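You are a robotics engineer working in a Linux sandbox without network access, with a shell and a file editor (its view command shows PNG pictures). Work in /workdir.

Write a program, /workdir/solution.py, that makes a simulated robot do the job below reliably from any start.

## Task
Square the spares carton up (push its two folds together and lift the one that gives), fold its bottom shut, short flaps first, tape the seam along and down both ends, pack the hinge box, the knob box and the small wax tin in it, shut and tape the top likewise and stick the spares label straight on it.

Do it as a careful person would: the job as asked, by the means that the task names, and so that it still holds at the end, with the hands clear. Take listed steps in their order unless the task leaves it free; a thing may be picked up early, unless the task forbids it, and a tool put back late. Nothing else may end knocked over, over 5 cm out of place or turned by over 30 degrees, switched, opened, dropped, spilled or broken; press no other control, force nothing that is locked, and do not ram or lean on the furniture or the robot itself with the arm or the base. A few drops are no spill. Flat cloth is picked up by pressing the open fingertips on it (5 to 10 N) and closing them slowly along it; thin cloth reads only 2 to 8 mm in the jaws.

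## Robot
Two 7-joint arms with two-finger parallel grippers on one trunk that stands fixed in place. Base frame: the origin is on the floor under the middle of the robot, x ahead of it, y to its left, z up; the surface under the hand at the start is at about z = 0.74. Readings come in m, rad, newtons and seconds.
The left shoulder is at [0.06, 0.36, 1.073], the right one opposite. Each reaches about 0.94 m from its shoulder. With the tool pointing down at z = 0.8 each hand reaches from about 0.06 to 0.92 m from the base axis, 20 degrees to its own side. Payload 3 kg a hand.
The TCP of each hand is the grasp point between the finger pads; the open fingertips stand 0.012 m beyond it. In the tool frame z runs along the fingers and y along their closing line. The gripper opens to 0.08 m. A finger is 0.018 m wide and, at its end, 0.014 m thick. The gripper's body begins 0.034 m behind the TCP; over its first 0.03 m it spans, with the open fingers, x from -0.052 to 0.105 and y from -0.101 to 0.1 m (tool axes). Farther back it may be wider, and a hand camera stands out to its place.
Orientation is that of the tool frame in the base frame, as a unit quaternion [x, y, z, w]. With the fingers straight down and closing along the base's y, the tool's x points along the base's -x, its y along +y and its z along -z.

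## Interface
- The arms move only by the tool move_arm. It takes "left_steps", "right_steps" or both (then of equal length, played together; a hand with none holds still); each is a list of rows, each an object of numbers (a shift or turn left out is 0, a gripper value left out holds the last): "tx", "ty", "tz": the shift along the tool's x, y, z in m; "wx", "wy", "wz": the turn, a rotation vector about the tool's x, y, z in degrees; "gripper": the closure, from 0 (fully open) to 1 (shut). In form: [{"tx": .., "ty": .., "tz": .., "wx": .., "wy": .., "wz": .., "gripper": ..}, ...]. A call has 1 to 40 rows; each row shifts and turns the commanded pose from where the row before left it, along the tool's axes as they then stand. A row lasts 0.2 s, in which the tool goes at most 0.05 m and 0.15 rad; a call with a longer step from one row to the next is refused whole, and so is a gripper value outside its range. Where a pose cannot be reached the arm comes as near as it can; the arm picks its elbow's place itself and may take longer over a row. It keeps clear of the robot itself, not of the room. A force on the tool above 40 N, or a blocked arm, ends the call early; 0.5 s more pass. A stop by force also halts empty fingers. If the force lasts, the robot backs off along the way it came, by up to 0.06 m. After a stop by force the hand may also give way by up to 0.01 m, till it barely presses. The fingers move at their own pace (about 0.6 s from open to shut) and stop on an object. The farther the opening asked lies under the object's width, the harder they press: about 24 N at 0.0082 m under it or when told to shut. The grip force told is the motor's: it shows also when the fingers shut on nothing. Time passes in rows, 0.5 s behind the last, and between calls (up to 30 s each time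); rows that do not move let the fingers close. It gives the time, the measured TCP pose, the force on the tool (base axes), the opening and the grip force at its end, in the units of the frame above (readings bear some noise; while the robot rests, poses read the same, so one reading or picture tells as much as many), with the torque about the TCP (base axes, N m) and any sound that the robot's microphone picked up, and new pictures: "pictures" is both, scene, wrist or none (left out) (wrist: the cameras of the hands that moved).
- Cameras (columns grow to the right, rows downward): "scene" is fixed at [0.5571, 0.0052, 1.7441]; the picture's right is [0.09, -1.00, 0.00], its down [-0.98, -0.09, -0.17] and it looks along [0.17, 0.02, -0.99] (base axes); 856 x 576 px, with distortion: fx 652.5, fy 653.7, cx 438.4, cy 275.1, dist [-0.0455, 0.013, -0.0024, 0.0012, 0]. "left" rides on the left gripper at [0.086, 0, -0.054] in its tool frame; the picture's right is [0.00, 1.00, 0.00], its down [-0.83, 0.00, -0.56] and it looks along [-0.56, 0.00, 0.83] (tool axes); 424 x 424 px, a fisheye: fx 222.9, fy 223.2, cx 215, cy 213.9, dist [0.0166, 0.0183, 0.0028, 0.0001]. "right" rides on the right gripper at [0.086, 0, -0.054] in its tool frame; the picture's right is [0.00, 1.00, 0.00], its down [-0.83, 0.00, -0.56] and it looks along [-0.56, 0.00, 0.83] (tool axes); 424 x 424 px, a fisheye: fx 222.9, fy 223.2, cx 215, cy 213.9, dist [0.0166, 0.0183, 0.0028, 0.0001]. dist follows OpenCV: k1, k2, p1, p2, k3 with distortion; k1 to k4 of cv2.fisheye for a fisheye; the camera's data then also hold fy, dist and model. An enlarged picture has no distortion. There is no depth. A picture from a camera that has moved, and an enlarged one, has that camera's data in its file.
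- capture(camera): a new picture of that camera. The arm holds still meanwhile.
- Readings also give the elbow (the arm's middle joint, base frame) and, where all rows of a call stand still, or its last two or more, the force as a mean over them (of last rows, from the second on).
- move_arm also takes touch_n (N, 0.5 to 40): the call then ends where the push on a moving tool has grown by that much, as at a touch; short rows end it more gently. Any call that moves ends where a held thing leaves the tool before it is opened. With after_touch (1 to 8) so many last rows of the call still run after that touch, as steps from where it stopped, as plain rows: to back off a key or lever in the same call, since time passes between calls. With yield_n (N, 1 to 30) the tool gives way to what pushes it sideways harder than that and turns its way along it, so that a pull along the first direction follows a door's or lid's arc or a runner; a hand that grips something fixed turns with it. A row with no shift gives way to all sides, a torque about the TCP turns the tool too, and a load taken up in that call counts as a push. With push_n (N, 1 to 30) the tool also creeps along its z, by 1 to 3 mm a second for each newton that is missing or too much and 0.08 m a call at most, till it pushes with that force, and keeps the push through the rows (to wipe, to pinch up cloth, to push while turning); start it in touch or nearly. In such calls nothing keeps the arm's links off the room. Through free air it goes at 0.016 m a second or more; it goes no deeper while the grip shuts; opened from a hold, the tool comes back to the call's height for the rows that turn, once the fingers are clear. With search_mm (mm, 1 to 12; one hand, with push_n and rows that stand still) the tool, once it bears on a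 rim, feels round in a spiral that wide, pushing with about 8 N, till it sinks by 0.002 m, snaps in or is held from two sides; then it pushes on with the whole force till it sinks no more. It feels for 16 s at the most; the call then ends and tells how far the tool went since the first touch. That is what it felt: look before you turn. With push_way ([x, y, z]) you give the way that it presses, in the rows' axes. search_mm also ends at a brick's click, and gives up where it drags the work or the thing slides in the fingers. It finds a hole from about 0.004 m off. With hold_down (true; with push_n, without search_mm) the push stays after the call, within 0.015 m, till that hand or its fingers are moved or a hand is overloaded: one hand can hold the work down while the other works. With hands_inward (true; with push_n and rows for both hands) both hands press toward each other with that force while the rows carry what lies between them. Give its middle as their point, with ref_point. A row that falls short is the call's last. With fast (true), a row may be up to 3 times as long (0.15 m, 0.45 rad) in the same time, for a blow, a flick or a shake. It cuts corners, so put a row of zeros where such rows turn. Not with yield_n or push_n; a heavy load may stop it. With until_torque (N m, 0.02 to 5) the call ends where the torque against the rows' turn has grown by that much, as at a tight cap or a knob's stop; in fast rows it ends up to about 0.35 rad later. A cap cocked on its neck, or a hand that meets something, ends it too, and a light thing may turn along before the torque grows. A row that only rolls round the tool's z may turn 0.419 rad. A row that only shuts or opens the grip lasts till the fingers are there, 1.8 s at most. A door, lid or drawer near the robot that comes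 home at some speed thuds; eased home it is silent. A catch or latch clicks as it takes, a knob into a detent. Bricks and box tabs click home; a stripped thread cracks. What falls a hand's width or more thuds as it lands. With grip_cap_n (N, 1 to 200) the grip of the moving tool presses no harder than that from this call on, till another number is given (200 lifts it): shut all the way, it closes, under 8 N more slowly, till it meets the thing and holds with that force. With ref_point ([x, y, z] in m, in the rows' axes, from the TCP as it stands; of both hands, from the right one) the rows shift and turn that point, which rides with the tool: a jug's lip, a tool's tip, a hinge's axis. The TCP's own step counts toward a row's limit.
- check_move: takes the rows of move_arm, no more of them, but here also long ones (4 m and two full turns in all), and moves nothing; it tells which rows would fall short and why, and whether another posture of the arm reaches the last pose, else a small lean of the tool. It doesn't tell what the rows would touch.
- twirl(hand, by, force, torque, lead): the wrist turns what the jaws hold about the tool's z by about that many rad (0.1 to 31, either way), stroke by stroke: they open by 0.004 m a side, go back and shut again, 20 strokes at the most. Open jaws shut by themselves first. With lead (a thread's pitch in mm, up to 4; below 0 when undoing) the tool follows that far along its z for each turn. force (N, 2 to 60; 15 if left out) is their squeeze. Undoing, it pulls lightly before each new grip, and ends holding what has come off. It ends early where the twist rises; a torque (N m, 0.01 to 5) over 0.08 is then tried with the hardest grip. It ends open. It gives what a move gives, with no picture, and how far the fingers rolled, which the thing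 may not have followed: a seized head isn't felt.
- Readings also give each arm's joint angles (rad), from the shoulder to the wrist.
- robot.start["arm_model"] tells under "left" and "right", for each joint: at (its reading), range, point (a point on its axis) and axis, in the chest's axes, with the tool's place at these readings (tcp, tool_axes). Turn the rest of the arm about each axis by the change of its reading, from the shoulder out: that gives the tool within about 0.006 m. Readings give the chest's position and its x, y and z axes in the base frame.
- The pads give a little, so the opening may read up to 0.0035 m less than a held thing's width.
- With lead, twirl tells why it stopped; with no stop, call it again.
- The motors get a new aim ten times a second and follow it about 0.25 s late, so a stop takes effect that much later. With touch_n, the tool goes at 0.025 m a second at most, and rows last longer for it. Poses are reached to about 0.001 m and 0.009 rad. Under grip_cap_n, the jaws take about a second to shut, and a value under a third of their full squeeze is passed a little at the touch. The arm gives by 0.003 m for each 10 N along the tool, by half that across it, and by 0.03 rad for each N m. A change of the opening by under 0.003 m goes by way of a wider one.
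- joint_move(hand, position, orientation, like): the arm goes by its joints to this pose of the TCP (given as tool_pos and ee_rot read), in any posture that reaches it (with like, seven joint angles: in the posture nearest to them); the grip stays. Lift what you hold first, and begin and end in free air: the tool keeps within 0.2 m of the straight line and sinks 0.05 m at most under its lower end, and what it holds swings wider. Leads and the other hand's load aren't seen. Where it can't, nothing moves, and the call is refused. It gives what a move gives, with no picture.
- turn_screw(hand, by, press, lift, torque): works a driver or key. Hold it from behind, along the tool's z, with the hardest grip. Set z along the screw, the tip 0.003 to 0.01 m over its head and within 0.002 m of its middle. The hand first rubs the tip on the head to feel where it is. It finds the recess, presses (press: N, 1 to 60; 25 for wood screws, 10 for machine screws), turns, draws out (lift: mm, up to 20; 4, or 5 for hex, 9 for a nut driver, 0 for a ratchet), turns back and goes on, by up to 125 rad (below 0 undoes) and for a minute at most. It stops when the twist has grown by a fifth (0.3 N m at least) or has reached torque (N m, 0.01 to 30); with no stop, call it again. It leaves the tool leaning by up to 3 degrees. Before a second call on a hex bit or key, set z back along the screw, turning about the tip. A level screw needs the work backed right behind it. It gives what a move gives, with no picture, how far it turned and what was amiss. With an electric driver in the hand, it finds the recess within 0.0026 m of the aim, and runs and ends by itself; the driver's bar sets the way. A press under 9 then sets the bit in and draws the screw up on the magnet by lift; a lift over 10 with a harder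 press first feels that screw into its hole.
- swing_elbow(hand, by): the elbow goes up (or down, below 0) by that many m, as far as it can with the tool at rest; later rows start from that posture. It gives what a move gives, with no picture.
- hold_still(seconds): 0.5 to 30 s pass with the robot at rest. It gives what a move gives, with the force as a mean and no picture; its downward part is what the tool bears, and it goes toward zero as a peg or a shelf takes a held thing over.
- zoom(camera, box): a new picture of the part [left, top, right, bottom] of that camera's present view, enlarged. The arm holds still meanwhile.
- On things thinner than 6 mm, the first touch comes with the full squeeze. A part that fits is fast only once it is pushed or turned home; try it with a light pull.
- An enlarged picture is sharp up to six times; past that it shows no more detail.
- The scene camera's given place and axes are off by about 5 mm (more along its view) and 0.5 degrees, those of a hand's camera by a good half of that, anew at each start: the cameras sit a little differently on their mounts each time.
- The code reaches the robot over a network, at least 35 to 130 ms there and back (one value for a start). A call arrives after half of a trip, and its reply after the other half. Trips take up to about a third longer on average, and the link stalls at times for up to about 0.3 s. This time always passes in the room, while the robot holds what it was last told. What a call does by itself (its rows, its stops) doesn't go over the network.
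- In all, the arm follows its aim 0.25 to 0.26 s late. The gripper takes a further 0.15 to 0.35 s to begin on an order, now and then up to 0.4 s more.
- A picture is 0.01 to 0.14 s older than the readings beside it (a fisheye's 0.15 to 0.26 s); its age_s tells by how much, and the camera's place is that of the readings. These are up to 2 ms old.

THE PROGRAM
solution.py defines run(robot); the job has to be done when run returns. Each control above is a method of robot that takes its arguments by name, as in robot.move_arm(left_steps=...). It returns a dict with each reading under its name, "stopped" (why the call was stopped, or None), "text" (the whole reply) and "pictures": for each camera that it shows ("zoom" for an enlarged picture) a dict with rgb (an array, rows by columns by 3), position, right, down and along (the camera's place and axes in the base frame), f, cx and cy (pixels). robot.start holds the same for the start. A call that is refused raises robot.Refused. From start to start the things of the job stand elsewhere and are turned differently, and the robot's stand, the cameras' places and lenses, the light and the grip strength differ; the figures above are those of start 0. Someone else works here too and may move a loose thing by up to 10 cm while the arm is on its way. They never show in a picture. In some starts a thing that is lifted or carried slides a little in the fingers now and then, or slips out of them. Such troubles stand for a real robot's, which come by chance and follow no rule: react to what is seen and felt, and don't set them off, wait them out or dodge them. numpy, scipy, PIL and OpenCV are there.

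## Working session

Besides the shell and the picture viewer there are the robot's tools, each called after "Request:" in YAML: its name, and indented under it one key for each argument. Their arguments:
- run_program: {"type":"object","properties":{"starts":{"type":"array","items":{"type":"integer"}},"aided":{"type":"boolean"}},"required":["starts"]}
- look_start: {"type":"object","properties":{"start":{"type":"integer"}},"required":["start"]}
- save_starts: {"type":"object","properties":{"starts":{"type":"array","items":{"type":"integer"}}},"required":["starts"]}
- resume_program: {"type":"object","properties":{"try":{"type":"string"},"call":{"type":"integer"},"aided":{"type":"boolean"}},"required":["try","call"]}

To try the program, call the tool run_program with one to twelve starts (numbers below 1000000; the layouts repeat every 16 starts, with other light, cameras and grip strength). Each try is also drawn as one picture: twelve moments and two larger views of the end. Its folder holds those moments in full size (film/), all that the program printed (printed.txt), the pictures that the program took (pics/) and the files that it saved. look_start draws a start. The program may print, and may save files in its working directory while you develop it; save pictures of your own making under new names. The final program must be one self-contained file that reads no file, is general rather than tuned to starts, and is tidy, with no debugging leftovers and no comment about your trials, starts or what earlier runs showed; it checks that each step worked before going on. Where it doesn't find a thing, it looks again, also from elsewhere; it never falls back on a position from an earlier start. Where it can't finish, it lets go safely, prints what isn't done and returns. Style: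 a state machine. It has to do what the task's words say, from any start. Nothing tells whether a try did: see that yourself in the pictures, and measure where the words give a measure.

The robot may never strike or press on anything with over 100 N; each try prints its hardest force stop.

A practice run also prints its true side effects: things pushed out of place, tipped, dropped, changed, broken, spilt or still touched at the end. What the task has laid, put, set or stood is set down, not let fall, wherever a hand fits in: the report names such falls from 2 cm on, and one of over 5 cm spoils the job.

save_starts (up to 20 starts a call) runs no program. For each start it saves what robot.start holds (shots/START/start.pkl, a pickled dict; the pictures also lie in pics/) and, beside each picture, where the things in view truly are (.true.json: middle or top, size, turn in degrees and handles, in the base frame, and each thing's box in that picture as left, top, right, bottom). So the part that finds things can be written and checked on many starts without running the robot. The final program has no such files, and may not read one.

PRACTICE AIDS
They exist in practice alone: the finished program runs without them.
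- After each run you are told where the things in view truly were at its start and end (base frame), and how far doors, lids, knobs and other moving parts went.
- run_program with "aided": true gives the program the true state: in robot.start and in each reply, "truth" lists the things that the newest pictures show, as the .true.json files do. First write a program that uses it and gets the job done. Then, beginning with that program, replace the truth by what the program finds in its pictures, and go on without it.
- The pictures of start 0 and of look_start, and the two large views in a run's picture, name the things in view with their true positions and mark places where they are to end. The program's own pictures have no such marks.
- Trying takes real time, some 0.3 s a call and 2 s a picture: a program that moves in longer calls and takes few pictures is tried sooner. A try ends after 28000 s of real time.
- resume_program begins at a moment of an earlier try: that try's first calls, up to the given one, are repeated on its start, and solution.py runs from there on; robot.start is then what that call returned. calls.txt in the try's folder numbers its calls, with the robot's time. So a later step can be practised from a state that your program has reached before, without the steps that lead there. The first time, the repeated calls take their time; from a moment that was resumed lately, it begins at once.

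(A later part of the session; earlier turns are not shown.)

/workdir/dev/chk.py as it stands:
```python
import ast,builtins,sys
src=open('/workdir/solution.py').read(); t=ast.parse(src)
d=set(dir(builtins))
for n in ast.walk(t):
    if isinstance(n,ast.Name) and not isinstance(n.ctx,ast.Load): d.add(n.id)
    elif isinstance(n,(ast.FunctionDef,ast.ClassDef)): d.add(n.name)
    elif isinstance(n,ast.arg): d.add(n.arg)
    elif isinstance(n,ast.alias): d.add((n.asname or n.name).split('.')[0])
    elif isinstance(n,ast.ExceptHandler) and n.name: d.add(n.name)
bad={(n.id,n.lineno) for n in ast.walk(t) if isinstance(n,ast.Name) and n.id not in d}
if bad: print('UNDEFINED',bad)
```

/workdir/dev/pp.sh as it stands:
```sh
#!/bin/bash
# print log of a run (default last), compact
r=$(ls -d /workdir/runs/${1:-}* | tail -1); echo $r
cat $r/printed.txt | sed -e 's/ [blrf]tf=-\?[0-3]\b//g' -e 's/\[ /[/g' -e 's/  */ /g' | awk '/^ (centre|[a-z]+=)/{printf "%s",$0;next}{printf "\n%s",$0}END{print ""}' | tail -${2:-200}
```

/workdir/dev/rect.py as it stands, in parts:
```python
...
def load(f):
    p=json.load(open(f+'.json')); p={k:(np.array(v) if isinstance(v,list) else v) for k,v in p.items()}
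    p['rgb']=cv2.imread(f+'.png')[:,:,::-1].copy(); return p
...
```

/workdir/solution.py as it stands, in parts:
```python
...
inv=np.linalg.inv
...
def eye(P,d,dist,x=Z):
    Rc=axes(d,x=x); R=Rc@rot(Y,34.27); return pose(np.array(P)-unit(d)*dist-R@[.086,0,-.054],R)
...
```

View /workdir/pics/m.png

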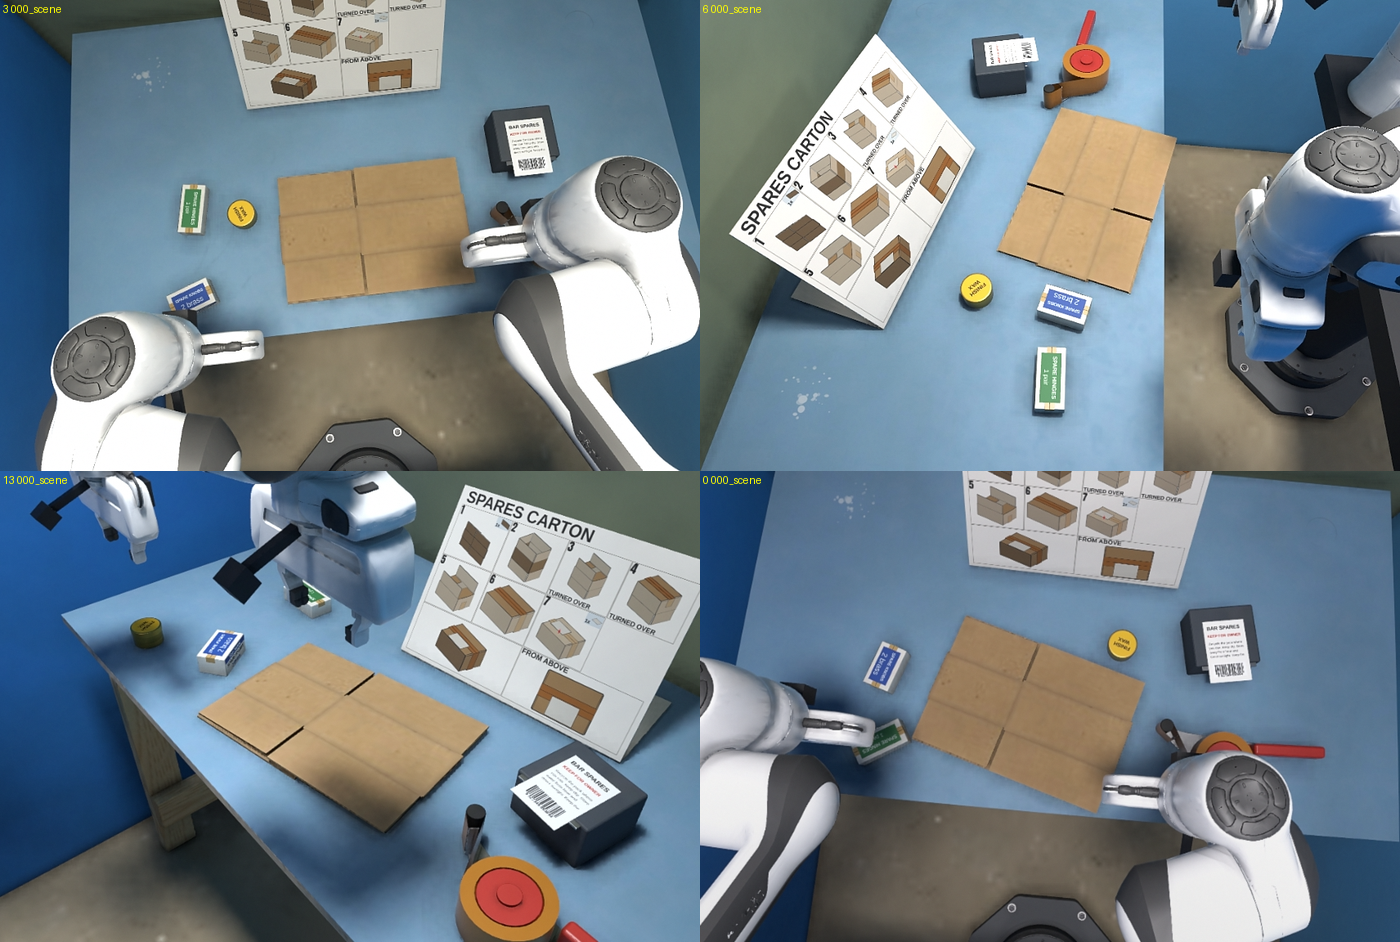

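View /workdir/pics/lay.png

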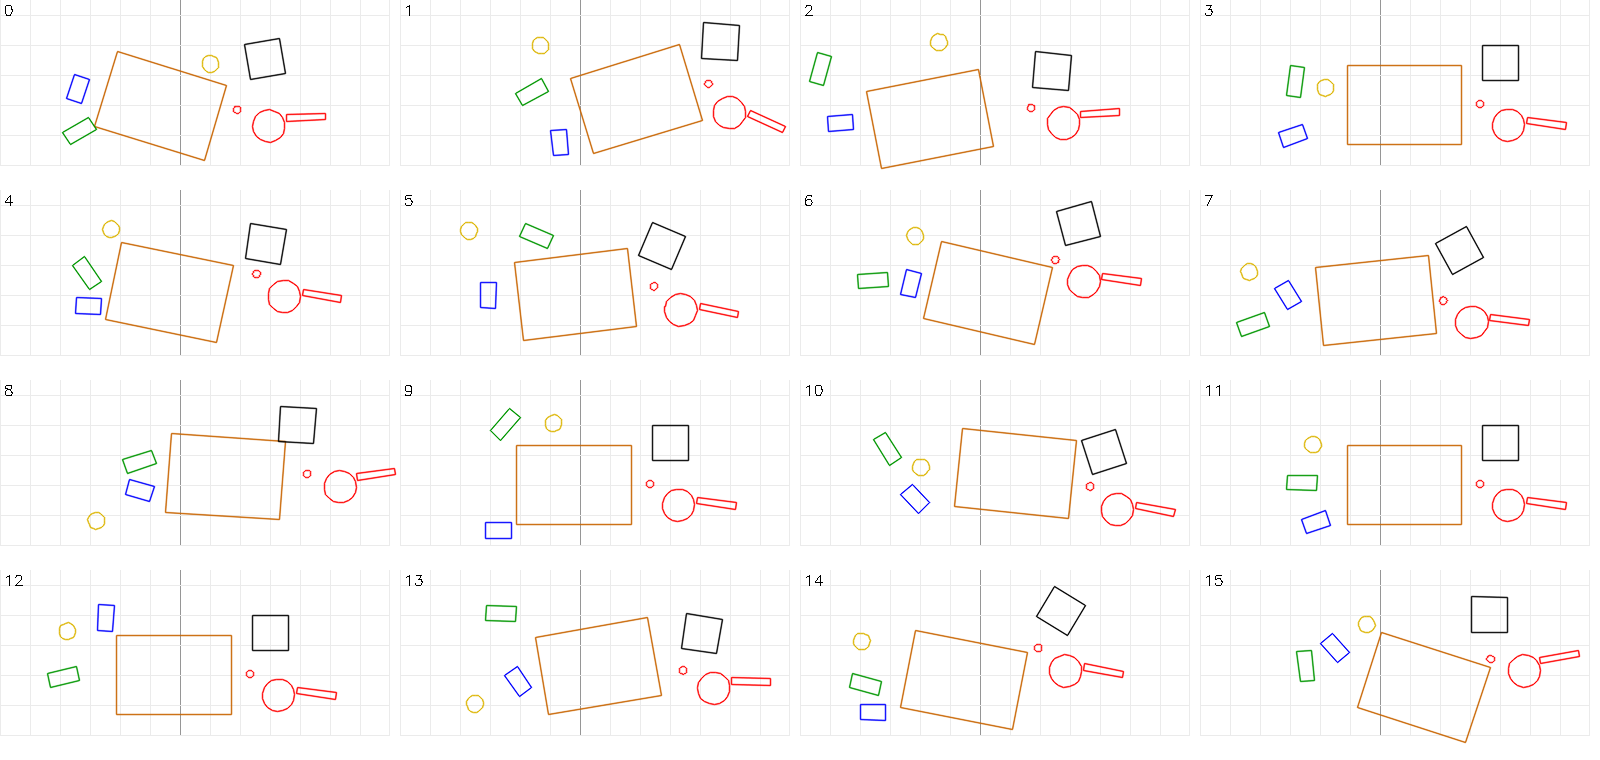

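```bash
cd /workdir; dev/pp.sh 026 400 | cut -c1-230 | head -75; ls runs/026_start3 runs/026_start3/pics | head -30
```

```text
/workdir/runs/026_start3
 bbf=-9 bw=93 fbf=-1 lbf=67 lw=87 rbf=68 rw=87 centre [0.64 -0.032 0.871] yaw -0.5 bbf=-29 bw=94 fbf=-3 lbf=67 lw=86 rbf=68 rw=86 centre [0.64 -0.029 0.871] yaw -0.5 bbf=-31 bw=92 fbf=-2 lbf=88 lw=88 rbf=88 rw=88 centre [0.639 -0.
[108] on r:[0.638 -0.121 1.014] e[0. 1. 3.] 0.3d F[-2.5 0.8 7.1] w39.7
[110] 36 r:[0.639 -0.074 1.002] e[1. -1. 6.] 0.4d F[-0.7 -1.5 7.7] w39.7
[113] l:[0.64 0.107 1.034] e[-0. -2. 0.] 0.2d F[-0.6 0.4 -0.2] w80.0 bbf=-29 bw=92 fbf=34 lbf=88 lw=88 rbf=82 rw=88 centre [0.6395 -0.03 0.871 ] yaw -1.0
[116] P l:[0.644 0.114 0.98 ] e[2. -0. 2.] 0.3d F[0.5 -0.3 0.5] w40.0 r:[0.639 -0.082 0.989] e[0. 1. 3.] 0.5d F[1. -0.2 5.6] w39.7
[118] l:[0.64 0.056 0.996] e[-1. 1. 0.] 0.3d F[0.4 2.3 0.7] w39.8
[120] l:[0.639 0.021 0.984] e[-2. -1. 2.] 0.3d F[-0.2 2.5 4.4] w39.8
[121] l:[0.638 -0.006 0.963] e[-1. -1. 3.] 0.4d F[2.1 -0.5 6.9] w40.4 r:[0.64 -0.054 0.962] e[1. 1. 2.] 0.4d F[1.7 -0.2 4.4] w39.7
[123] l:[0.638 -0.004 0.94 ] e[-2. -3. 3.] 0.5d F[-1.7 -3.3 5.8] w39.8 r:[0.639 -0.057 0.939] e[0. 2. 2.] 0.3d F[-0.7 2.3 4.3] w39.7
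[125] l:[0.638 0.052 1.028] e[-2. 0. -2.] 0.1d F[0.2 0.3 -0.3] w39.9 r:[0.638 -0.111 1.03 ] e[-0. 1. -0.] 0.4d F[0.3 0. -0.6] w39.8 bbf=43 bw=91 fbf=44 lbf=87 lw=89 rbf=87 rw=89 centre [0.64 -0.0415 0.871 ] yaw -1.3
[134] 44 l:[0.609 -0.041 0.986] e[-0. 0. 1.] 0.3d F[-0.5 0.8 1. ] w73.3
[136] 54 l:[0.609 -0.04 0.977] e[-0. 0. 0.] 0.5d F[-0.3 -0.2 2.9] w60.4
[137] 66 l:[0.609 -0.04 0.966] e[-0. 1. 2.] 0.5d F[-0.3 0. 4.9] w42.0
[139] 80 l:[0.609 -0.04 0.952] e[0. 1. 3.] 0.6d F[0.6 -0.5 6. ] w30.7
[140] l:[0.609 -0.041 0.938] e[-0. 0. 5.] 0.6d F[1.9 -0.8 11. ] w30.5
[142] press l:[0.609 -0.041 0.938] e[-0. -1. 8.] 0.6d F[0.4 1.2 15.6] w30.5 bbf=90 bw=90 fbf=90 lbf=90 lw=90 rbf=90 rw=90 centre [0.64 -0.04 0.871] yaw -1.5
[144] hold r:[0.648 -0.502 0.768] e[1. 2. -1.] 0.3d F[1.1 0. -0.2] w48.0
[146] grip r:[0.648 -0.502 0.768] e[2. 2. -1.] 0.2d F[-1.4 -0.6 0.7] w22.0
[158] gun l:[0.609 -0.042 0.938] e[-0. -1. 8.] 0.6d F[0.8 -0.4 16.2] w30.9 r:[0.824 -0.044 1.139] e[-0. 1. 1.] 0.8d F[0.5 -0.9 -3.1] w22.0 bbf=90 bw=90 fbf=90 lbf=90 lw=90 rbf=90 rw=90 centre [0.64 -0.041 0.871] yaw -1.5
[162] touch r:[0.8 -0.047 1.047] e[1. -1. 1.] 1.5d F[4.6 -1. -4.9] w22.0 heard=rip
[166] over r:[0.779 -0.046 1.109] e[-0. -1. 1.] 0.4d F[0. -0.2 2.3] w22.0 heard=rip, rip
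[169] top r:[0.717 -0.044 1.113] e[-1. -1. 1.] 0.3d F[0.9 -0.1 3.1] w22.0 heard=rip bbf=90 bw=90 fbf=90 lbf=90 lw=90 rbf=90 rw=90 centre [0.64 -0.041 0.871] yaw -1.5
[182] end l:[0.641 0.02 0.939] e[-0. -0. 6.] 0.3d F[-2.6 1. 13.9] w31.3 r:[0.387 -0.035 1.025] e[-1. -1. 1.] 0.6d F[0.5 -0.7 0.1] w22.3 heard=rip, rip, rip, rip
[183] edge(-0.112, 0.001) l:[0.641 0.02 0.939] e[-0. -0. 6.] 0.3d F[-2. 0. 14.2] w31.3 r:[0.375 -0.035 1.024] e[-1. -1. 1.] 0.5d F[-1.6 0.5 1. ] w22.3
[185] edge(-0.122, -0.002) l:[0.642 0.02 0.939] e[-0. -0. 6.] 0.3d F[-2.6 -0.3 14.3] w31.3 r:[0.366 -0.034 1.02 ] e[-0. 0. -0.] 0.2d F[-1. -0.2 -4.1] w21.9
[186] edge(-0.127, -0.009) l:[0.642 0.02 0.939] e[-0. -0. 6.] 0.3d F[-3. -0.2 15.4] w31.3 r:[0.36 -0.034 1.015] e[-1. -1. 1.] 0.2d F[-0.4 -0.1 -3.9] w21.9
[188] edge(-0.124, -0.018) l:[0.642 0.02 0.939] e[-0. -0. 6.] 0.3d F[-3.6 0.7 14.6] w31.3 r:[0.364 -0.033 1.003] e[0. 1. -1.] 0.1d F[-2. 0.1 -3.7] w21.9
[189] edge(-0.119, -0.022) l:[0.643 0.02 0.938] e[1. -0. 5.] 0.4d F[1. -0.9 14.1] w31.3 r:[0.368 -0.034 1. ] e[-2. 0. -1.] 0.6d F[-6.7 1.2 -2.4] w21.9 heard=rip
[191] down l:[0.644 0.021 0.939] e[2. 0. 6.] 0.4d F[3.6 -0.9 12.7] w31.1 r:[0.369 -0.032 0.966] e[-1. 2. -1.] 0.5d F[-6. 0.5 -3.7] w21.9 heard=rip
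[194] cut40 l:[0.644 0.021 0.939] e[2. 0. 6.] 0.4d F[3.8 -0.2 14.2] w31.1 r:[0.405 -0.035 1.009] e[-0. -0. -1.] 0.4d F[-3.4 0.3 -3.4] w21.9
[195] cut50 l:[0.644 0.021 0.939] e[2. 0. 6.] 0.4d F[3.3 0.2 13. ] w31.1 r:[0.431 -0.035 1.027] e[-0. 0. -0.] 0.6d F[-4.2 1. -4.9] w21.9 heard=snap
[210] set r:[0.647 -0.505 0.768] e[-0. -1. 3.] 0.2d F[0.9 -0.3 -4. ] w21.9 STOP row 3 (right hand): the force on the tool changed by as much as
[211] grip r:[0.647 -0.505 0.768] e[0. -0. 0.] 0.0d F[0.1 -0.3 -0.1] w48.0 bbf=90 bw=90 fbf=90 lbf=90 lw=90 rbf=90 rw=90 centre [0.642 -0.04 0.871] yaw -1.0 bbf=90 bw=90 fbf=90 lbf=90 lw=90 rbf=90 rw=90 centre [0.642 -0.04 0.871] 
[229] squeeze l:[0.647 0.058 0.86 ] e[3. 5. 0.] 0.2d F[-0.7 12.1 -1. ] w80.1 r:[0.641 -0.139 0.859] e[0. -6. -1.] 0.3d F[0.5 -11.1 0. ] w80.0
[230] lift l:[0.646 0.059 0.889] e[3. 5. -1.] 0.1d F[-0.8 10.3 -0.5] w80.1 r:[0.64 -0.138 0.89 ] e[-1. -5. 0.] 0.2d F[1. -9.4 0.2] w80.0
[233] level l:[0.646 0.056 0.939] e[3. 5. -1.] 0.2d F[-0.5 6.8 0.9] w80.1 r:[0.64 -0.135 0.94 ] e[-0. -3. -0.] 0.3d F[0. -7.6 -0.8] w79.9
[237] roll-90 l:[0.646 0.056 0.938] e[2. 4. -2.] 0.3d F[-1.1 7.7 -2. ] w80.1 r:[0.641 -0.136 0.939] e[0. -4. -1.] 0.4d F[1. -9. 1.3] w80.0
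[240] roll0 l:[0.645 0.056 0.939] e[1. 4. -1.] 0.3d F[-1.9 8.1 -0.2] w80.1 r:[0.641 -0.136 0.939] e[0. -4. -1.] 0.7d F[3.2 -7.6 -0.4] w80.0
[242] tilt l:[0.645 0.057 0.848] e[1. 3. -2.] 0.3d F[-1.9 6.5 0.1] w80.1 r:[0.641 -0.139 0.85 ] e[1. -5. -1.] 0.4d F[0.8 -8.1 0.1] w80.0 bbf=90 bw=90 fbf=90 lbf=90 lw=90 rbf=90 rw=90 centre [0.643 -0.0415 0.822 ] yaw -1.3
[244] set l:[0.645 0.058 0.82 ] e[1. 3. 2.] 0.4d F[-0.2 0.9 -0.5] w80.1 r:[0.641 -0.139 0.82 ] e[1. -5. 3.] 0.4d F[0. -0.8 0.5] w79.9 STOP row 3 (right hand): the force on the tool changed by as much as
0.8197
[246] l:[0.645 0.087 0.824] e[0. -1. -0.] 0.2d F[-0.7 0.7 -0.5] w80.1 r:[0.641 -0.17 0.826] e[-0. -0. 1.] 0.2d F[0.3 -0.8 0.5] w79.9 bbf=90 bw=90 fbf=90 lbf=90 lw=90 rbf=90 rw=90 centre [0.643 -0.0405 0.792 ] yaw -1.3
{'name': 'spares carton back top flap', 'centre': [0.644, 0.04, 0.884], 'handles': [[0.644, 0.04, 0.916]], 'moves': 'turns', 'axis': [1.0, -0.02, 0.0], 'pivot': [0.644, 0.041, 0.843], 'now': 0.8, 'shut_open': [90.0, 0.0]}
{'name': 'spares carton left top flap', 'centre': [0.756, -0.043, 0.88], 'handles': [[0.756, -0.043, 0.912]], 'moves': 'turns', 'axis': [-0.02, -1.0, 0.0], 'pivot': [0.755, -0.043, 0.839], 'now': -1.2, 'shut_open': [90.0, 0.0]}
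{'name': 'spares carton inside', 'top': [0.644, -0.041, 0.748], 'size': [0.208, 0.148], 'yaw': 179.0} bbf=90 bw=90 fbf=90 lbf=90 lw=90 rbf=90 rw=90 centre [0.643 -0.0405 0.792 ] yaw -1.3 bbf=90 btf=-28 bw=90 fbf=90 lbf=90 lw=90 rb
[272] grip l:[0.778 0.283 0.771] e[-1. 1. -0.] 0.1d F[0.8 -0.4 1.6] w47.8
[275] still l:[0.777 0.285 0.99 ] e[-2. 3. -1.] 0.3d F[-0.2 -0.8 -1.3] w47.8
[286] lower l:[0.677 -0.06 0.816] e[7. -2. 28.] 1.2d F[0.5 1.4 -1.3] w47.8 STOP row 5 (left hand): the arm was blocked (forearm on something out the left forearm leant on something, up to 46 N=
 RESYNC left [0.25 0.89 0.43 1.57 -1.12 0.56 -0.2 ] bbf=90 btf=-28 bw=90 fbf=90 lbf=90 lw=90 rbf=90 rw=90 centre [0.642 -0.0355 0.792 ] yaw -1.8
{'name': 'hinge box', 'centre': [0.684, -0.061, 0.802], 'size': [0.1, 0.048, 0.03], 'yaw': 88.0, 'tilt': 26, 'foot_top_z': [0.777, 0.826]}
[287] grip l:[0.678 -0.06 0.816] e[1. -0. 0.] 0.2d F[0.2 -0.1 -0.6] w61.5 the left forearm leant on something, up to 10 N= bbf=90 btf=-28 bw=90 fbf=90 lbf=90 lw=90 rbf=90 rw=90 centre [0.642 -0.0355 0.792 ] yaw -1.8
{'name': 'hinge box', 'centre': [0.685, -0.061, 0.762], 'size': [0.1, 0.048, 0.03], 'yaw': 88.0, 'tilt': 0, 'foot_top_z': [0.747, 0.777]} bbf=90 btf=-28 bw=90 fbf=90 lbf=90 lw=90 rbf=90 rw=90 centre [0.642 -0.0355 0.792 ] yaw -1.8
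[298] grip l:[0.597 0.29 0.776] e[0. 0. -1.] 0.4d F[0.4 0.2 0.8] w51.5
[302] still l:[0.599 0.288 0.996] e[2. -2. -1.] 0.2d F[0.4 -0.1 -0.6] w51.5
[312] lower l:[0.611 -0.056 0.799] e[-2. 1. 5.] 0.3d F[-0.1 -0.1 -1.2] w51.5 STOP row 6 (left hand): the force on the tool changed by as much as w bbf=90 btf=-28 bw=90 fbf=90 lbf=90 lw=90 rbf=90 rw=90 centre [0.642 -0.035 0.792] y
{'name': 'knob box', 'centre': [0.603, -0.056, 0.782], 'size': [0.085, 0.052, 0.036], 'yaw': -92.0, 'tilt': 25, 'foot_top_z': [0.755, 0.81]}
[313] grip l:[0.612 -0.056 0.799] e[1. -0. 0.] 0.0d F[-0.8 0.4 0.5] w66.4 bbf=90 btf=-28 bw=90 fbf=90 lbf=90 lw=90 rbf=90 rw=90 centre [0.642 -0.035 0.792] yaw -2.0
{'name': 'knob box', 'centre': [0.595, -0.055, 0.765], 'size': [0.085, 0.052, 0.036], 'yaw': -91.0, 'tilt': 0, 'foot_top_z': [0.747, 0.783]} bbf=90 btf=-28 bw=90 fbf=90 lbf=90 lw=90 rbf=90 rw=90 centre [0.642 -0.035 0.792] yaw -2.
[324] grip l:[0.758 0.181 0.776] e[1. -1. 0.] 0.2d F[-0.1 -0.8 0.1] w54.0
[328] still l:[0.756 0.182 0.992] e[-1. 0. -3.] 0.5d F[1.6 0.1 -1.3] w54.0
[337] lower l:[0.641 -0.054 0.818] e[-0. 3. 36.] 0.3d F[0.2 0.6 -0.3] w54.0 STOP row 4 (left hand): the force on the tool changed by as much as w
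 RESYNC left [0.14 0.96 0.62 1.46 -0.63 0.93 -0.66] bbf=90 btf=-28 bw=90 fbf=90 lbf=90 lw=90 rbf=90 rw=90 centre [0.642 -0.035 0.792] yaw -2.0
{'name': 'small wax tin', 'centre': [0.641, -0.053, 0.8], 'size': [0.056, 0.056, 0.034], 'yaw': -7.0, 'tilt': 0, 'foot_top_z': [0.783, 0.817]}
[338] grip l:[0.641 -0.053 0.818] e[0. 1. 0.] 0.0d F[0.3 0.3 -0.1] w70.2 bbf=90 btf=-28 bw=90 fbf=90 lbf=90 lw=90 rbf=90 rw=90 centre [0.642 -0.035 0.792] yaw -2.0
{'name': 'small wax tin', 'centre': [0.642, -0.052, 0.797], 'size': [0.056, 0.056, 0.034], 'yaw': -7.0, 'tilt': 8, 'foot_top_z': [0.776, 0.818]}
runs/026_start3:
calls.txt
film
film.png
pics
printed.txt
solution.py

runs/026_start3/pics:
081_scene.json
081_scene.png
088_scene.json
088_scene.png
090_scene.json
090_scene.png
095_scene.json
095_scene.png
103_scene.json
103_scene.png
115_scene.json
115_scene.png
122_scene.json
122_scene.png
132_scene.json
132_scene.png
151_scene.json
151_scene.png
153_left.json
153_left.png
155_scene.json
```

```bash
cd /workdir; dev/pp.sh 016 60 | cut -c1-230 | tail -32;  dev/pp.sh 015 60 | cut -c1-200 | head -24; grep -h -o 'STOP.*' runs/*/printed.txt | cut -c1-90 | sort | uniq -c | sort -rn | head
```

```text
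/workdir/runs/016_start3

[50] r:[0.71 -0.064 0.986] e[1. -1. -4.] 0.5d F[1.3 -1.1 1.9] w3.1
[52] grip r:[0.71 -0.064 0.986] e[1. -0. -4.] 0.9d F[0.6 0.5 0.5] w48.2
[55] r:[0.602 -0.299 1.06 ] e[2. 1. -0.] 0.6d F[0.1 0.2 0.1] w48.2 bbf=-9 bw=119 fbf=0 lbf=0 lw=61 rbf=-0 rw=61 centre [0.643 -0.0285 0.871 ] yaw 87.4
[58] P l:[0.678 0.152 0.95 ] e[-1. 2. -2.] 0.3d F[-0.7 -1.8 -0.7] w79.9 r:[0.608 -0.21 0.951] e[1. -3. -2.] 0.8d F[0.5 0.2 0.2] w79.6
[60] (63.9, 10, 0.055) l:[0.662 0.127 0.95 ] e[1. 1. -2.] 0.4d F[1. 3.2 0.9] w79.7 r:[0.626 -0.186 0.95 ] e[1. -3. -2.] 0.8d F[-0.6 -3.7 0.7] w79.7 bbf=-9 bw=116 fbf=-1 lbf=8 lw=64 rbf=8 rw=64 centre [0.6425 -0.0285 0.871 ] yaw 87
[61] (70.9, 20, 0.055) l:[0.653 0.12 0.95 ] e[1. 2. -1.] 0.4d F[0.1 4.7 0.9] w79.5 r:[0.636 -0.18 0.948] e[2. -5. -2.] 0.5d F[0.1 -5.7 -0.2] w79.6 bbf=-9 bw=106 fbf=-2 lbf=14 lw=74 rbf=17 rw=74 centre [0.6425 -0.031 0.872 ] yaw 88
[63] (78, 32, 0.055) l:[0.646 0.109 0.944] e[1. 1. -2.] 0.2d F[0.2 5.7 0.2] w79.5 r:[0.644 -0.169 0.944] e[3. -4. -2.] 0.7d F[0.3 -6.6 -0.5] w79.6 bbf=-9 bw=98 fbf=-2 lbf=29 lw=82 rbf=30 rw=82 centre [0.6435 -0.03 0.872 ] yaw 89.2
[64] (85, 45, 0.055) l:[0.641 0.1 0.938] e[1. 3. -1.] 0.1d F[-1.2 6. 0.9] w79.5 r:[0.649 -0.159 0.938] e[3. -4. -1.] 0.6d F[0.8 -6.5 0.8] w79.6 bbf=-9 bw=94 fbf=-2 lbf=43 lw=86 rbf=41 rw=86 centre [0.6435 -0.028 0.872 ] yaw 88.7
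[66] (88, 60, 0.053) l:[0.639 0.09 0.928] e[1. 1. 1.] 0.4d F[-0.1 3.6 4. ] w79.9 r:[0.649 -0.15 0.928] e[1. -3. 1.] 0.6d F[2.4 -2.7 5. ] w80.0 bbf=-9 bw=92 fbf=-2 lbf=58 lw=88 rbf=58 rw=88 centre [0.6425 -0.029 0.871 ] yaw 88.2
[67] (90, 75, 0.05) l:[0.639 0.085 0.915] e[0. -1. 1.] 0.5d F[-1.6 1. 4.3] w79.9 r:[0.649 -0.145 0.916] e[1. -3. 2.] 0.2d F[2.1 -0.4 6.5] w80.0 bbf=-9 bw=92 fbf=-2 lbf=78 lw=88 rbf=76 rw=88 centre [0.6425 -0.029 0.871 ] yaw 87.7
[69] (90, 90, 0.048) l:[0.638 0.084 0.902] e[0. -1. 1.] 0.5d F[-1.4 -2.2 4.4] w79.9 r:[0.649 -0.144 0.901] e[1. -2. 0.] 0.3d F[2.1 0.7 4.6] w80.0 bbf=-9 bw=92 fbf=-2 lbf=96 lw=88 rbf=99 rw=88 centre [0.6425 -0.029 0.871 ] yaw 87.7
[70] (90, 118, 0.05) l:[0.638 0.087 0.878] e[-0. -0. 1.] 0.4d F[0.4 -1.1 3.9] w79.9 r:[0.649 -0.146 0.877] e[1. -2. 0.] 0.4d F[0.6 0.3 2.7] w80.0 bbf=-9 bw=92 fbf=-2 lbf=129 lw=88 rbf=131 rw=88 centre [0.6425 -0.029 0.871 ] yaw 87
[73] off l:[0.639 0.088 0.976] e[0. -1. -2.] 0.3d F[-0.8 0.2 0. ] w79.9 r:[0.648 -0.148 0.975] e[0. -2. -2.] 0.6d F[0.3 -0.4 -0.4] w80.0 bbf=-9 bw=93 fbf=-1 lbf=67 lw=87 rbf=69 rw=87 centre [0.642 -0.0305 0.871 ] yaw 87.4 bbf=-9 b
/workdir/runs/015_start3
 bbf=-3 bw=134 fbf=0 ftf=5 lbf=0 lw=46 rbf=-0 rw=46
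[50] grip r:[0.719 -0.123 0.984] e[0. 0. -0.] 0.8d F[0.2 0.5 -0.3] w32.0
[51] r:[0.719 -0.156 0.983] e[1. -2. -1.] 1.1d F[0.6 -0.4 0.4] w32.0
[52] grip r:[0.72 -0.155 0.984] e[1. -2. -0.] 1.2d F[0.6 0. 2.1] w3.3
[54] place r:[0.722 -0.112 0.983] e[1. -2. 1.] 1.2d F[0.2 -2.3 5.7] w3.2 bbf=-1 bw=110 fbf=0 lbf=0 lw=70 rbf=-0 rw=70
[56] P l:[0.687 0.15 0.951] e[1. -2. -1.] 0.3d F[0.1 0.2 0.6] w80.0 bbf=-1 bw=110 fbf=0 lbf=0 lw=70 rbf=-0 rw=70
{'name': 'spares carton left bottom flap', 'centre': [0.644, 0.047, 0.959], 'handles': [[0.668, 0.038, 0.991]], 'moves': 'turns', 'axis': [0.94, -0.33, 0.0], 'pivot': [0.644, 0.047, 0.918], 'now': 0.3
[60] sq l:[0.62 0.076 0.949] e[-0. 1. -2.] 0.3d F[1.3 1.5 -0.6] w79.9 bbf=-1 bw=91 fbf=0 lbf=3 lw=89 rbf=-0 rw=89
[60] r:[0.722 -0.111 0.983] e[0. -1. 1.] 1.2d F[-1.9 -1.6 6.1] w3.0
[61] (25, 35, 45) l:[0.622 0.056 0.942] e[2. 2. 1.] 0.6d F[1.8 4. 5.3] w79.9 bbf=-1 bw=82 fbf=0 lbf=9 lw=98 rbf=-0 rw=98
[61] r:[0.722 -0.111 0.983] e[0. -1. 1.] 1.1d F[-0.3 -0.8 5.8] w3.0
[63] (60, 75) l:[0.623 0.046 0.931] e[3. 4. 10.] 2.2d F[-1.9 10.4 18.2] w79.9 bbf=-1 bw=82 fbf=0 lbf=26 lw=98 rbf=-0 rw=98
[63] r:[0.723 -0.111 0.983] e[1. -1. 1.] 1.3d F[2.3 -1.1 5.6] w3.0
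      2 STOP row 3 (right hand): the force on the tool changed by as much as
      1 STOP stopped in row 6 (right hand): the force on the tool passed its limit at 40 N (the re
      1 STOP stopped in row 6 (left hand): the force on the tool changed by as much as was asked; 
      1 STOP row 9 (right hand): the force on the tool changed by as much as heard=rip
      1 STOP row 6 (right hand): the force on the tool passed its limit at 43
      1 STOP row 6 (right hand): the force on the tool passed its limit at 40
      1 STOP row 6 (left hand): the force on the tool passed its limit at 54
      1 STOP row 6 (left hand): the force on the tool changed by as much as w
      1 STOP row 5 (right hand): the force on the tool passed its limit at 42
      1 STOP row 5 (right hand): the force on the tool passed its limit at 41
```

```bash
cd /workdir; python3 - <<'E'
import pickle,numpy as np
np.set_printoptions(precision=3,suppress=True)
for n in (0,3,7):
    s=pickle.load(open(f'shots/{n}/start.pkl','rb'))
    print(s['chest position'],s['chest axes'],s['left_tool_pos'],s['right_tool_pos'])
for h in ('left','right'):
    m=s['arm_model'][h]
    print(h,np.array(m['range']).T,np.array(m['at']),np.array(m['point'])[:2],sep='\n')
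for n in range(16):
    s=pickle.load(open(f'shots/{n}/start.pkl','rb')); print(n,s['chest position'],s['left_tool_pos'],s['right_tool_pos'],s['left_ee_rot'])
E
cat runs/026_start3/pics/153_left.json; grep -h -o "'stop[a-z_ ]*'" -r dev/*.py | sort | uniq -c; tail -5 runs/026_start3/calls.txt | cut -c1-250
```

```text
[-0.0001, -0.0, 1.0728] [[1.0, 0.0, 0.0], [0.0, 1.0, 0.0], [0.0, 0.0, 1.0]] [0.6035, 0.3446, 1.0142] [0.5592, -0.1582, 1.0254]
[-0.0, 0.0, 1.0731] [[1.0, 0.0, 0.0], [0.0, 1.0, 0.0], [0.0, 0.0, 1.0]] [0.493, 0.1975, 1.0479] [0.5748, -0.2666, 1.0837]
[-0.0, -0.0, 1.073] [[1.0, 0.0, 0.0], [0.0, 1.0, 0.0], [0.0, 0.0, 1.0]] [0.5266, 0.3936, 1.0133] [0.6511, -0.1338, 0.9841]
left
[[-2.862 -1.728 -2.862  0.105 -2.862 -0.576 -3.648]
 [ 2.862  1.728  2.862  3.037  2.862  3.124  2.077]]
[-0.102 -0.165  0.03   2.417  0.006  0.889 -0.076]
[[0.06 0.36 0.  ]
 [0.06 0.36 0.  ]]
right
[[-2.862 -1.728 -2.862  0.105 -2.862 -0.576 -3.648]
 [ 2.862  1.728  2.862  3.037  2.862  3.124  2.077]]
[ 0.291  0.34   0.081  1.842 -0.033  0.961  0.387]
[[ 0.06 -0.36  0.  ]
 [ 0.06 -0.36  0.  ]]
0 [-0.0001, -0.0, 1.0728] [0.6035, 0.3446, 1.0142] [0.5592, -0.1582, 1.0254] [0.0, 1.0, 0.0, 0.0]
1 [0.0001, -0.0001, 1.0729] [0.6257, 0.162, 1.0469] [0.5108, -0.314, 1.0501] [0.0, 1.0, 0.0, 0.0]
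2 [0.0001, 0.0, 1.073] [0.3856, 0.3958, 1.0235] [0.5295, -0.0124, 1.0277] [0.0, 1.0, 0.0, 0.0]
3 [-0.0, 0.0, 1.0731] [0.493, 0.1975, 1.0479] [0.5748, -0.2666, 1.0837] [0.001, 1.0, 0.0, 0.0]
4 [0.0001, -0.0001, 1.0731] [0.5033, 0.396, 1.0296] [0.494, -0.1596, 1.0534] [0.0, 1.0, 0.0, 0.0]
5 [0.0002, -0.0, 1.073] [0.5594, 0.2854, 1.0763] [0.5405, -0.1782, 1.0211] [0.0, 1.0, 0.0, 0.0]
6 [0.0002, -0.0001, 1.0731] [0.5038, 0.2768, 0.9969] [0.4884, -0.1694, 1.0497] [0.0, 1.0, 0.0, 0.0]
7 [-0.0, -0.0, 1.073] [0.5266, 0.3936, 1.0133] [0.6511, -0.1338, 0.9841] [0.0, 1.0, 0.0, 0.0]
8 [-0.0, -0.0001, 1.073] [0.5363, 0.2205, 1.076] [0.517, -0.2937, 1.0435] [0.0, 1.0, 0.0, 0.0]
9 [-0.0001, 0.0001, 1.0728] [0.4662, 0.2636, 1.0362] [0.6503, -0.1193, 0.9948] [0.0, 1.0, 0.0, 0.0]
10 [0.0001, -0.0, 1.0729] [0.5013, 0.2521, 1.076] [0.5131, -0.2076, 1.0044] [0.0, 1.0, 0.0, 0.0]
11 [-0.0001, 0.0, 1.073] [0.4883, 0.2819, 1.0591] [0.6265, -0.2427, 1.0047] [0.0, 1.0, 0.0, 0.0]
12 [-0.0, -0.0001, 1.0732] [0.4956, 0.3191, 1.0735] [0.6488, -0.2117, 1.0467] [0.0, 1.0, 0.0, 0.0]
13 [-0.0001, -0.0001, 1.0729] [0.558, 0.2228, 0.9963] [0.5924, -0.2138, 1.0696] [0.0, 1.0, 0.0, 0.0]
14 [0.0, -0.0001, 1.073] [0.4927, 0.419, 1.0814] [0.6046, -0.1388, 1.0101] [0.0, 1.0, 0.0, 0.0]
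15 [0.0001, 0.0001, 1.0731] [0.5996, 0.2034, 1.0416] [0.6238, -0.3117, 1.0163] [0.0, 1.0, 0.0, 0.0]
{"position": [0.3957, -0.0381, 1.0153], "right": [-0.0071, 1.0, 0.0025], "down": [0.8265, 0.0045, 0.5629], "along": [0.5629, 0.006, -0.8265], "f": 222.9, "cx": 215.0, "cy": 213.9, "fy": 223.2, "dist": [0.0166, 0.0183, 0.0028, 0.0001], "model": "fisheye", "age_s": 0.183}      1 'stop'
     10 'stopped'
182 337.2 s capture
183 338.4 s move_arm
184 340.7 s move_arm
185 342.7 s move_arm
186 342.7 s capture
```

View /workdir/shots/6/pics/000_left.png

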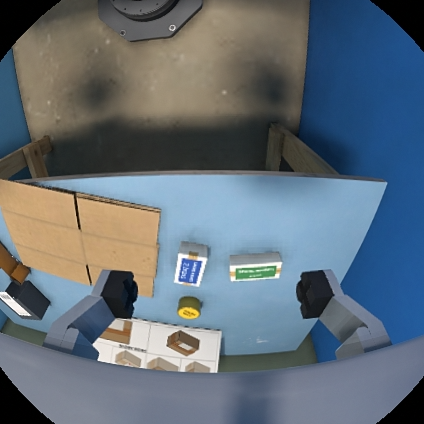

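```bash
mkdir -p /workdir/src && cd /workdir/src && cat > p1.py <<'E'
"""Erects, tapes, packs, shuts and labels the spares carton.

The file has four parts: poses, the arms, sight (outlines of simple solids are fitted to the pictures of
the two hand cameras) and the job itself, a state machine. Lengths are in metres and angles in degrees.
"""
from dataclasses import dataclass, replace
from itertools import product

import cv2
import numpy as np
from scipy.spatial.transform import Rotation

X, Y, Z = np.eye(3)
SIDE = {"left": 1, "right": -1}
TABLE = 0.74

# The hand, in its tool frame.
OPEN = 0.08
FINGERTIP = 0.012
FINGER_HALF_WIDTH = 0.009
FINGER_THICKNESS = 0.014
CAMERA = np.array([0.086, 0.0, -0.054])


class Setback(Exception):
    """A step did not turn out as it should."""


# ---------------------------------------------------------------------------------------------- poses

def sin(degrees):
    return np.sin(np.radians(degrees))


def cos(degrees):
    return np.cos(np.radians(degrees))


def wrap(degrees, period=360):
    return (degrees + period / 2) % period - period / 2


def unit(vector):
    return np.asarray(vector, float) / np.linalg.norm(vector)


def heading(vector):
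    return np.degrees(np.arctan2(vector[1], vector[0]))


def rot(axis, degrees):
    return Rotation.from_rotvec(unit(axis) * np.radians(degrees)).as_matrix()


def pose(position, rotation=np.eye(3)):
    matrix = np.eye(4)
    matrix[:3, :3], matrix[:3, 3] = rotation, position
    return matrix


def standing(x, y, yaw, z=TABLE):
    """The frame of a thing that stands level."""
    return pose([x, y, z], rot(Z, yaw))


def place_of(frame):
    """x, y and yaw of a level frame."""
    return np.array([frame[0, 3], frame[1, 3], heading(frame[:3, 0])])


def axes(z, x):
    """The rotation with this z axis whose x axis lies as near as it can to the one given."""
    y = unit(np.cross(z, x))
    return np.column_stack([np.cross(y, unit(z)), y, unit(z)])


def down(yaw):
    """Fingers straight down; at yaw 0 the hand's camera is on the robot's side."""
    return rot(Z, yaw) @ axes(-Z, -X)


def carry(frame, points):
    """Points given in a frame, in the axes that the frame is given in."""
    return np.asarray(points, float) @ frame[:3, :3].T + frame[:3, 3]


def shifted(frame, by):
    return pose(frame[:3, 3] + by, frame[:3, :3])


def raised(frame, by):
    return shifted(frame, by * Z)


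def backed(frame, by):
    """A hand pose drawn back along the fingers."""
    return shifted(frame, -by * frame[:3, 2])


def touching(point, rotation, across=0.0, along=0.0):
    """The hand pose that puts a spot on the fingers' ends (its tool x and y) at a point."""
    return pose(np.asarray(point) - rotation @ [across, along, FINGERTIP], rotation)


def between(start, end):
    """Shift and rotation vector (rad) from one pose to another, in the first one's axes."""
    step = np.linalg.inv(start) @ end
    return step[:3, 3], Rotation.from_matrix(step[:3, :3]).as_rotvec()


def blend(start, end, share):
    shift, turn = between(start, end)
    return start @ pose(share * shift, Rotation.from_rotvec(share * turn).as_matrix())


# ----------------------------------------------------------------------------------------------- arms

class Arms:
    """Moves the hands through poses given in the base frame and keeps the newest readings."""

    def __init__(self, robot):
        self.robot = robot
        self.reply = robot.start
        self.aim = {hand: self.at(hand) for hand in SIDE}
        self.load = {hand: 0.0 for hand in SIDE}
        self.sounds = ""

    def at(self, hand):
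        return pose(self.reply[f"{hand}_tool_pos"], Rotation.from_quat(self.reply[f"{hand}_ee_rot"]).as_matrix())

    def force(self, hand):
        """What pushes on the hand, apart from the weight of its load."""
        return np.array(self.reply[f"{hand}_ft_force"]) + self.load[hand] * Z

    def width(self, hand):
        return self.reply[f"{hand}_grip_width"]

    def shoulder(self, hand):
        return np.array(self.reply["chest position"]) + [0.06, 0.36 * SIDE[hand], 0]

    def reaches(self, hand, target, spare=0.0):
        """Whether the arm is long enough for a pose and its last joint turns far enough."""
        wrist = backed(target, 0.21)[:3, 3] - self.shoulder(hand)
        axial = wrist @ target[:3, 2]
        radial = np.linalg.norm(wrist - axial * target[:3, 2])
        twist = wrap(SIDE[hand] * (heading(-target[:3, 0]) - heading(wrist)) + 45) - 45
        return np.hypot(axial, radial - 0.088) < 0.705 - spare and -200 < twist < 105

    def move(self, left=None, right=None, step=0.04, turn=0.13, width=None, **options):
        """Takes one hand or both through poses, by at most `step` m and `turn` rad a row.

        Returns whether a touch (option touch_n) ended the move. Any other stop is a setback.
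        """
        ways = {hand: [way] if isinstance(way, np.ndarray) else list(way)
                for hand, way in (("left", left), ("right", right)) if way is not None}
        widths = width if isinstance(width, dict) else {hand: width for hand in ways}
        for hand in ways:
            if np.linalg.norm(self.force(hand)) < 1.6:
                self.aim[hand] = self.at(hand)
        rows = self.rows(ways, step, turn)
        for first in range(0, len(rows), 40):
            steps = {f"{hand}_steps": [] for hand in ways}
            for row, hand in product(rows[first:first + 40], ways):
                shift, spin = between(self.aim[hand], row[hand])
                values = map(float, [*shift, *np.degrees(spin)])
                steps[f"{hand}_steps"].append(dict(zip(("tx", "ty", "tz", "wx", "wy", "wz"), values)))
                self.aim[hand] = row[hand]
            for hand in ways:
                if widths.get(hand) is not None:
                    steps[f"{hand}_steps"][0]["gripper"] = self.closure(widths[hand])
            if self.play(steps, options):
                return True
            self.check_arrival(ways)
        return False

    def rows(self, ways, step, turn):
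        """Cuts the hands' ways into rows that keep in time with each other and begin and end gently."""
        legs = max(map(len, ways.values()))
        ways = {hand: [self.aim[hand]] + way + way[-1:] * (legs - len(way)) for hand, way in ways.items()}
        lengths = [max(np.linalg.norm(part) / most + 1e-6 for way in ways.values()
                       for part, most in zip(between(way[leg], way[leg + 1]), (step, turn))) for leg in range(legs)]
        total = sum(lengths)
        pace = [0.6] + [1.0] * int(np.ceil(max(total - 1.3, 0))) + [0.5, 0.2] if total > 0.3 else [1.0]
        progress = np.interp(np.cumsum(pace) / sum(pace) * total, np.cumsum([0] + lengths), range(legs + 1))
        return [{hand: blend(way[leg], way[leg + 1], reached - leg) for hand, way in ways.items()}
                for reached in progress for leg in [min(int(reached), legs - 1)]]

    def play(self, steps, options):
        self.reply = self.robot.move_arm(**steps, **options)
        self.sounds += str(self.reply.get("heard") or "")
        stopped = self.reply["stopped"]
        if stopped:
            self.aim = {hand: self.at(hand) for hand in SIDE}
            if "touch_n" not in options or "as much as" not in stopped:
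                raise Setback(f"the arm {stopped}")
        return bool(stopped)

    def check_arrival(self, hands):
        for hand in hands:
            shift, turn = map(np.linalg.norm, between(self.at(hand), self.aim[hand]))
            shift -= 0.0008 * np.linalg.norm(self.force(hand))
            if shift > 0.006 or turn > 0.07:
                self.aim[hand] = self.at(hand)
            if shift > 0.025 or turn > 0.25:
                raise Setback(f"the {hand} hand fell short of its aim")

    @staticmethod
    def closure(width):
        return float(np.clip(1 - width / OPEN, 0, 1))

    def grip(self, hand, width, **options):
        """Sends the fingers to an opening and returns the one that they reach."""
        self.play({f"{hand}_steps": [{"gripper": self.closure(width)}]}, options)
        return self.width(hand)

    def rest(self, *hands, **options):
        """Holds still for a steady reading."""
        self.play({f"{hand}_steps": [{}, {}] for hand in hands}, options)

    def press(self, hand, target, newtons):
        """Goes to a pose a little under a surface and trims the depth to bear down with this force."""
        self.move(**{hand: target}, step=0.008)
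        self.rest(hand)
        excess = self.force(hand)[2] - newtons
        self.move(**{hand: raised(self.aim[hand], np.clip(excess * 0.00045, -0.006, 0.006))}, step=0.008)


def gaze(target, yaw, tilt, distance):
    """The hand pose whose camera has `target` in the middle of what the fingers leave free."""
    rotation = rot(Z, yaw) @ rot(Y, -tilt) @ down(0)
    return pose(np.asarray(target) - rotation @ (CAMERA + distance * np.array([-sin(14), 0, cos(14)])), rotation)


E
cat > ../dev/sv.py <<'E'
import json
def run(robot):
    a=Arms(robot); T={}
    def snap():
        a.rest('left','right',pictures='wrist')
        for t in a.reply.get('truth') or []: T[t['name']]=t
        print(a.reply['time'],[np.round(a.reply[h+'_joint angles'],1).tolist() for h in SIDE])
    a.move(**{h:gaze([.72,.26*s,TABLE],0,12,.47) for h,s in SIDE.items()},width=OPEN); snap()
    i=T['spares carton inside']; c=np.array(i['top'])+rot(Z,i['yaw']+90)@[.045,-.08,0]; c[2]=TABLE
    a.move(**{h:gaze(c+[0,.17*s,0],70*s,-8,.42) for h,s in SIDE.items()}); snap()
    a.move(**{h:gaze(c+[0,0,.08],-60*s,27,.42) for h,s in SIDE.items()}); snap()
    g=T.get('red tape gun'); l=T.get('spares label'); k=T.get('knob box'); hb=T.get('hinge box')
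    L=pose(np.array(k['centre'])+[0,0,.12],down(wrap(k['yaw']+90,180)-90))
    R=standing(*g['centre'][:2],g['yaw'],.769+.13)@pose([0,-.017,0],down(0))
    a.move(left=L,right=R); snap()
    a.move(left=gaze(hb['centre'],-60,25,.25),right=gaze(l['centre'],0,25,.22)); snap()
    json.dump(T,open('truth.json','w'))
E
cat p1.py ../dev/sv.py > ../solution.py; python3 ../dev/chk.py
```

```text
(no output)
```

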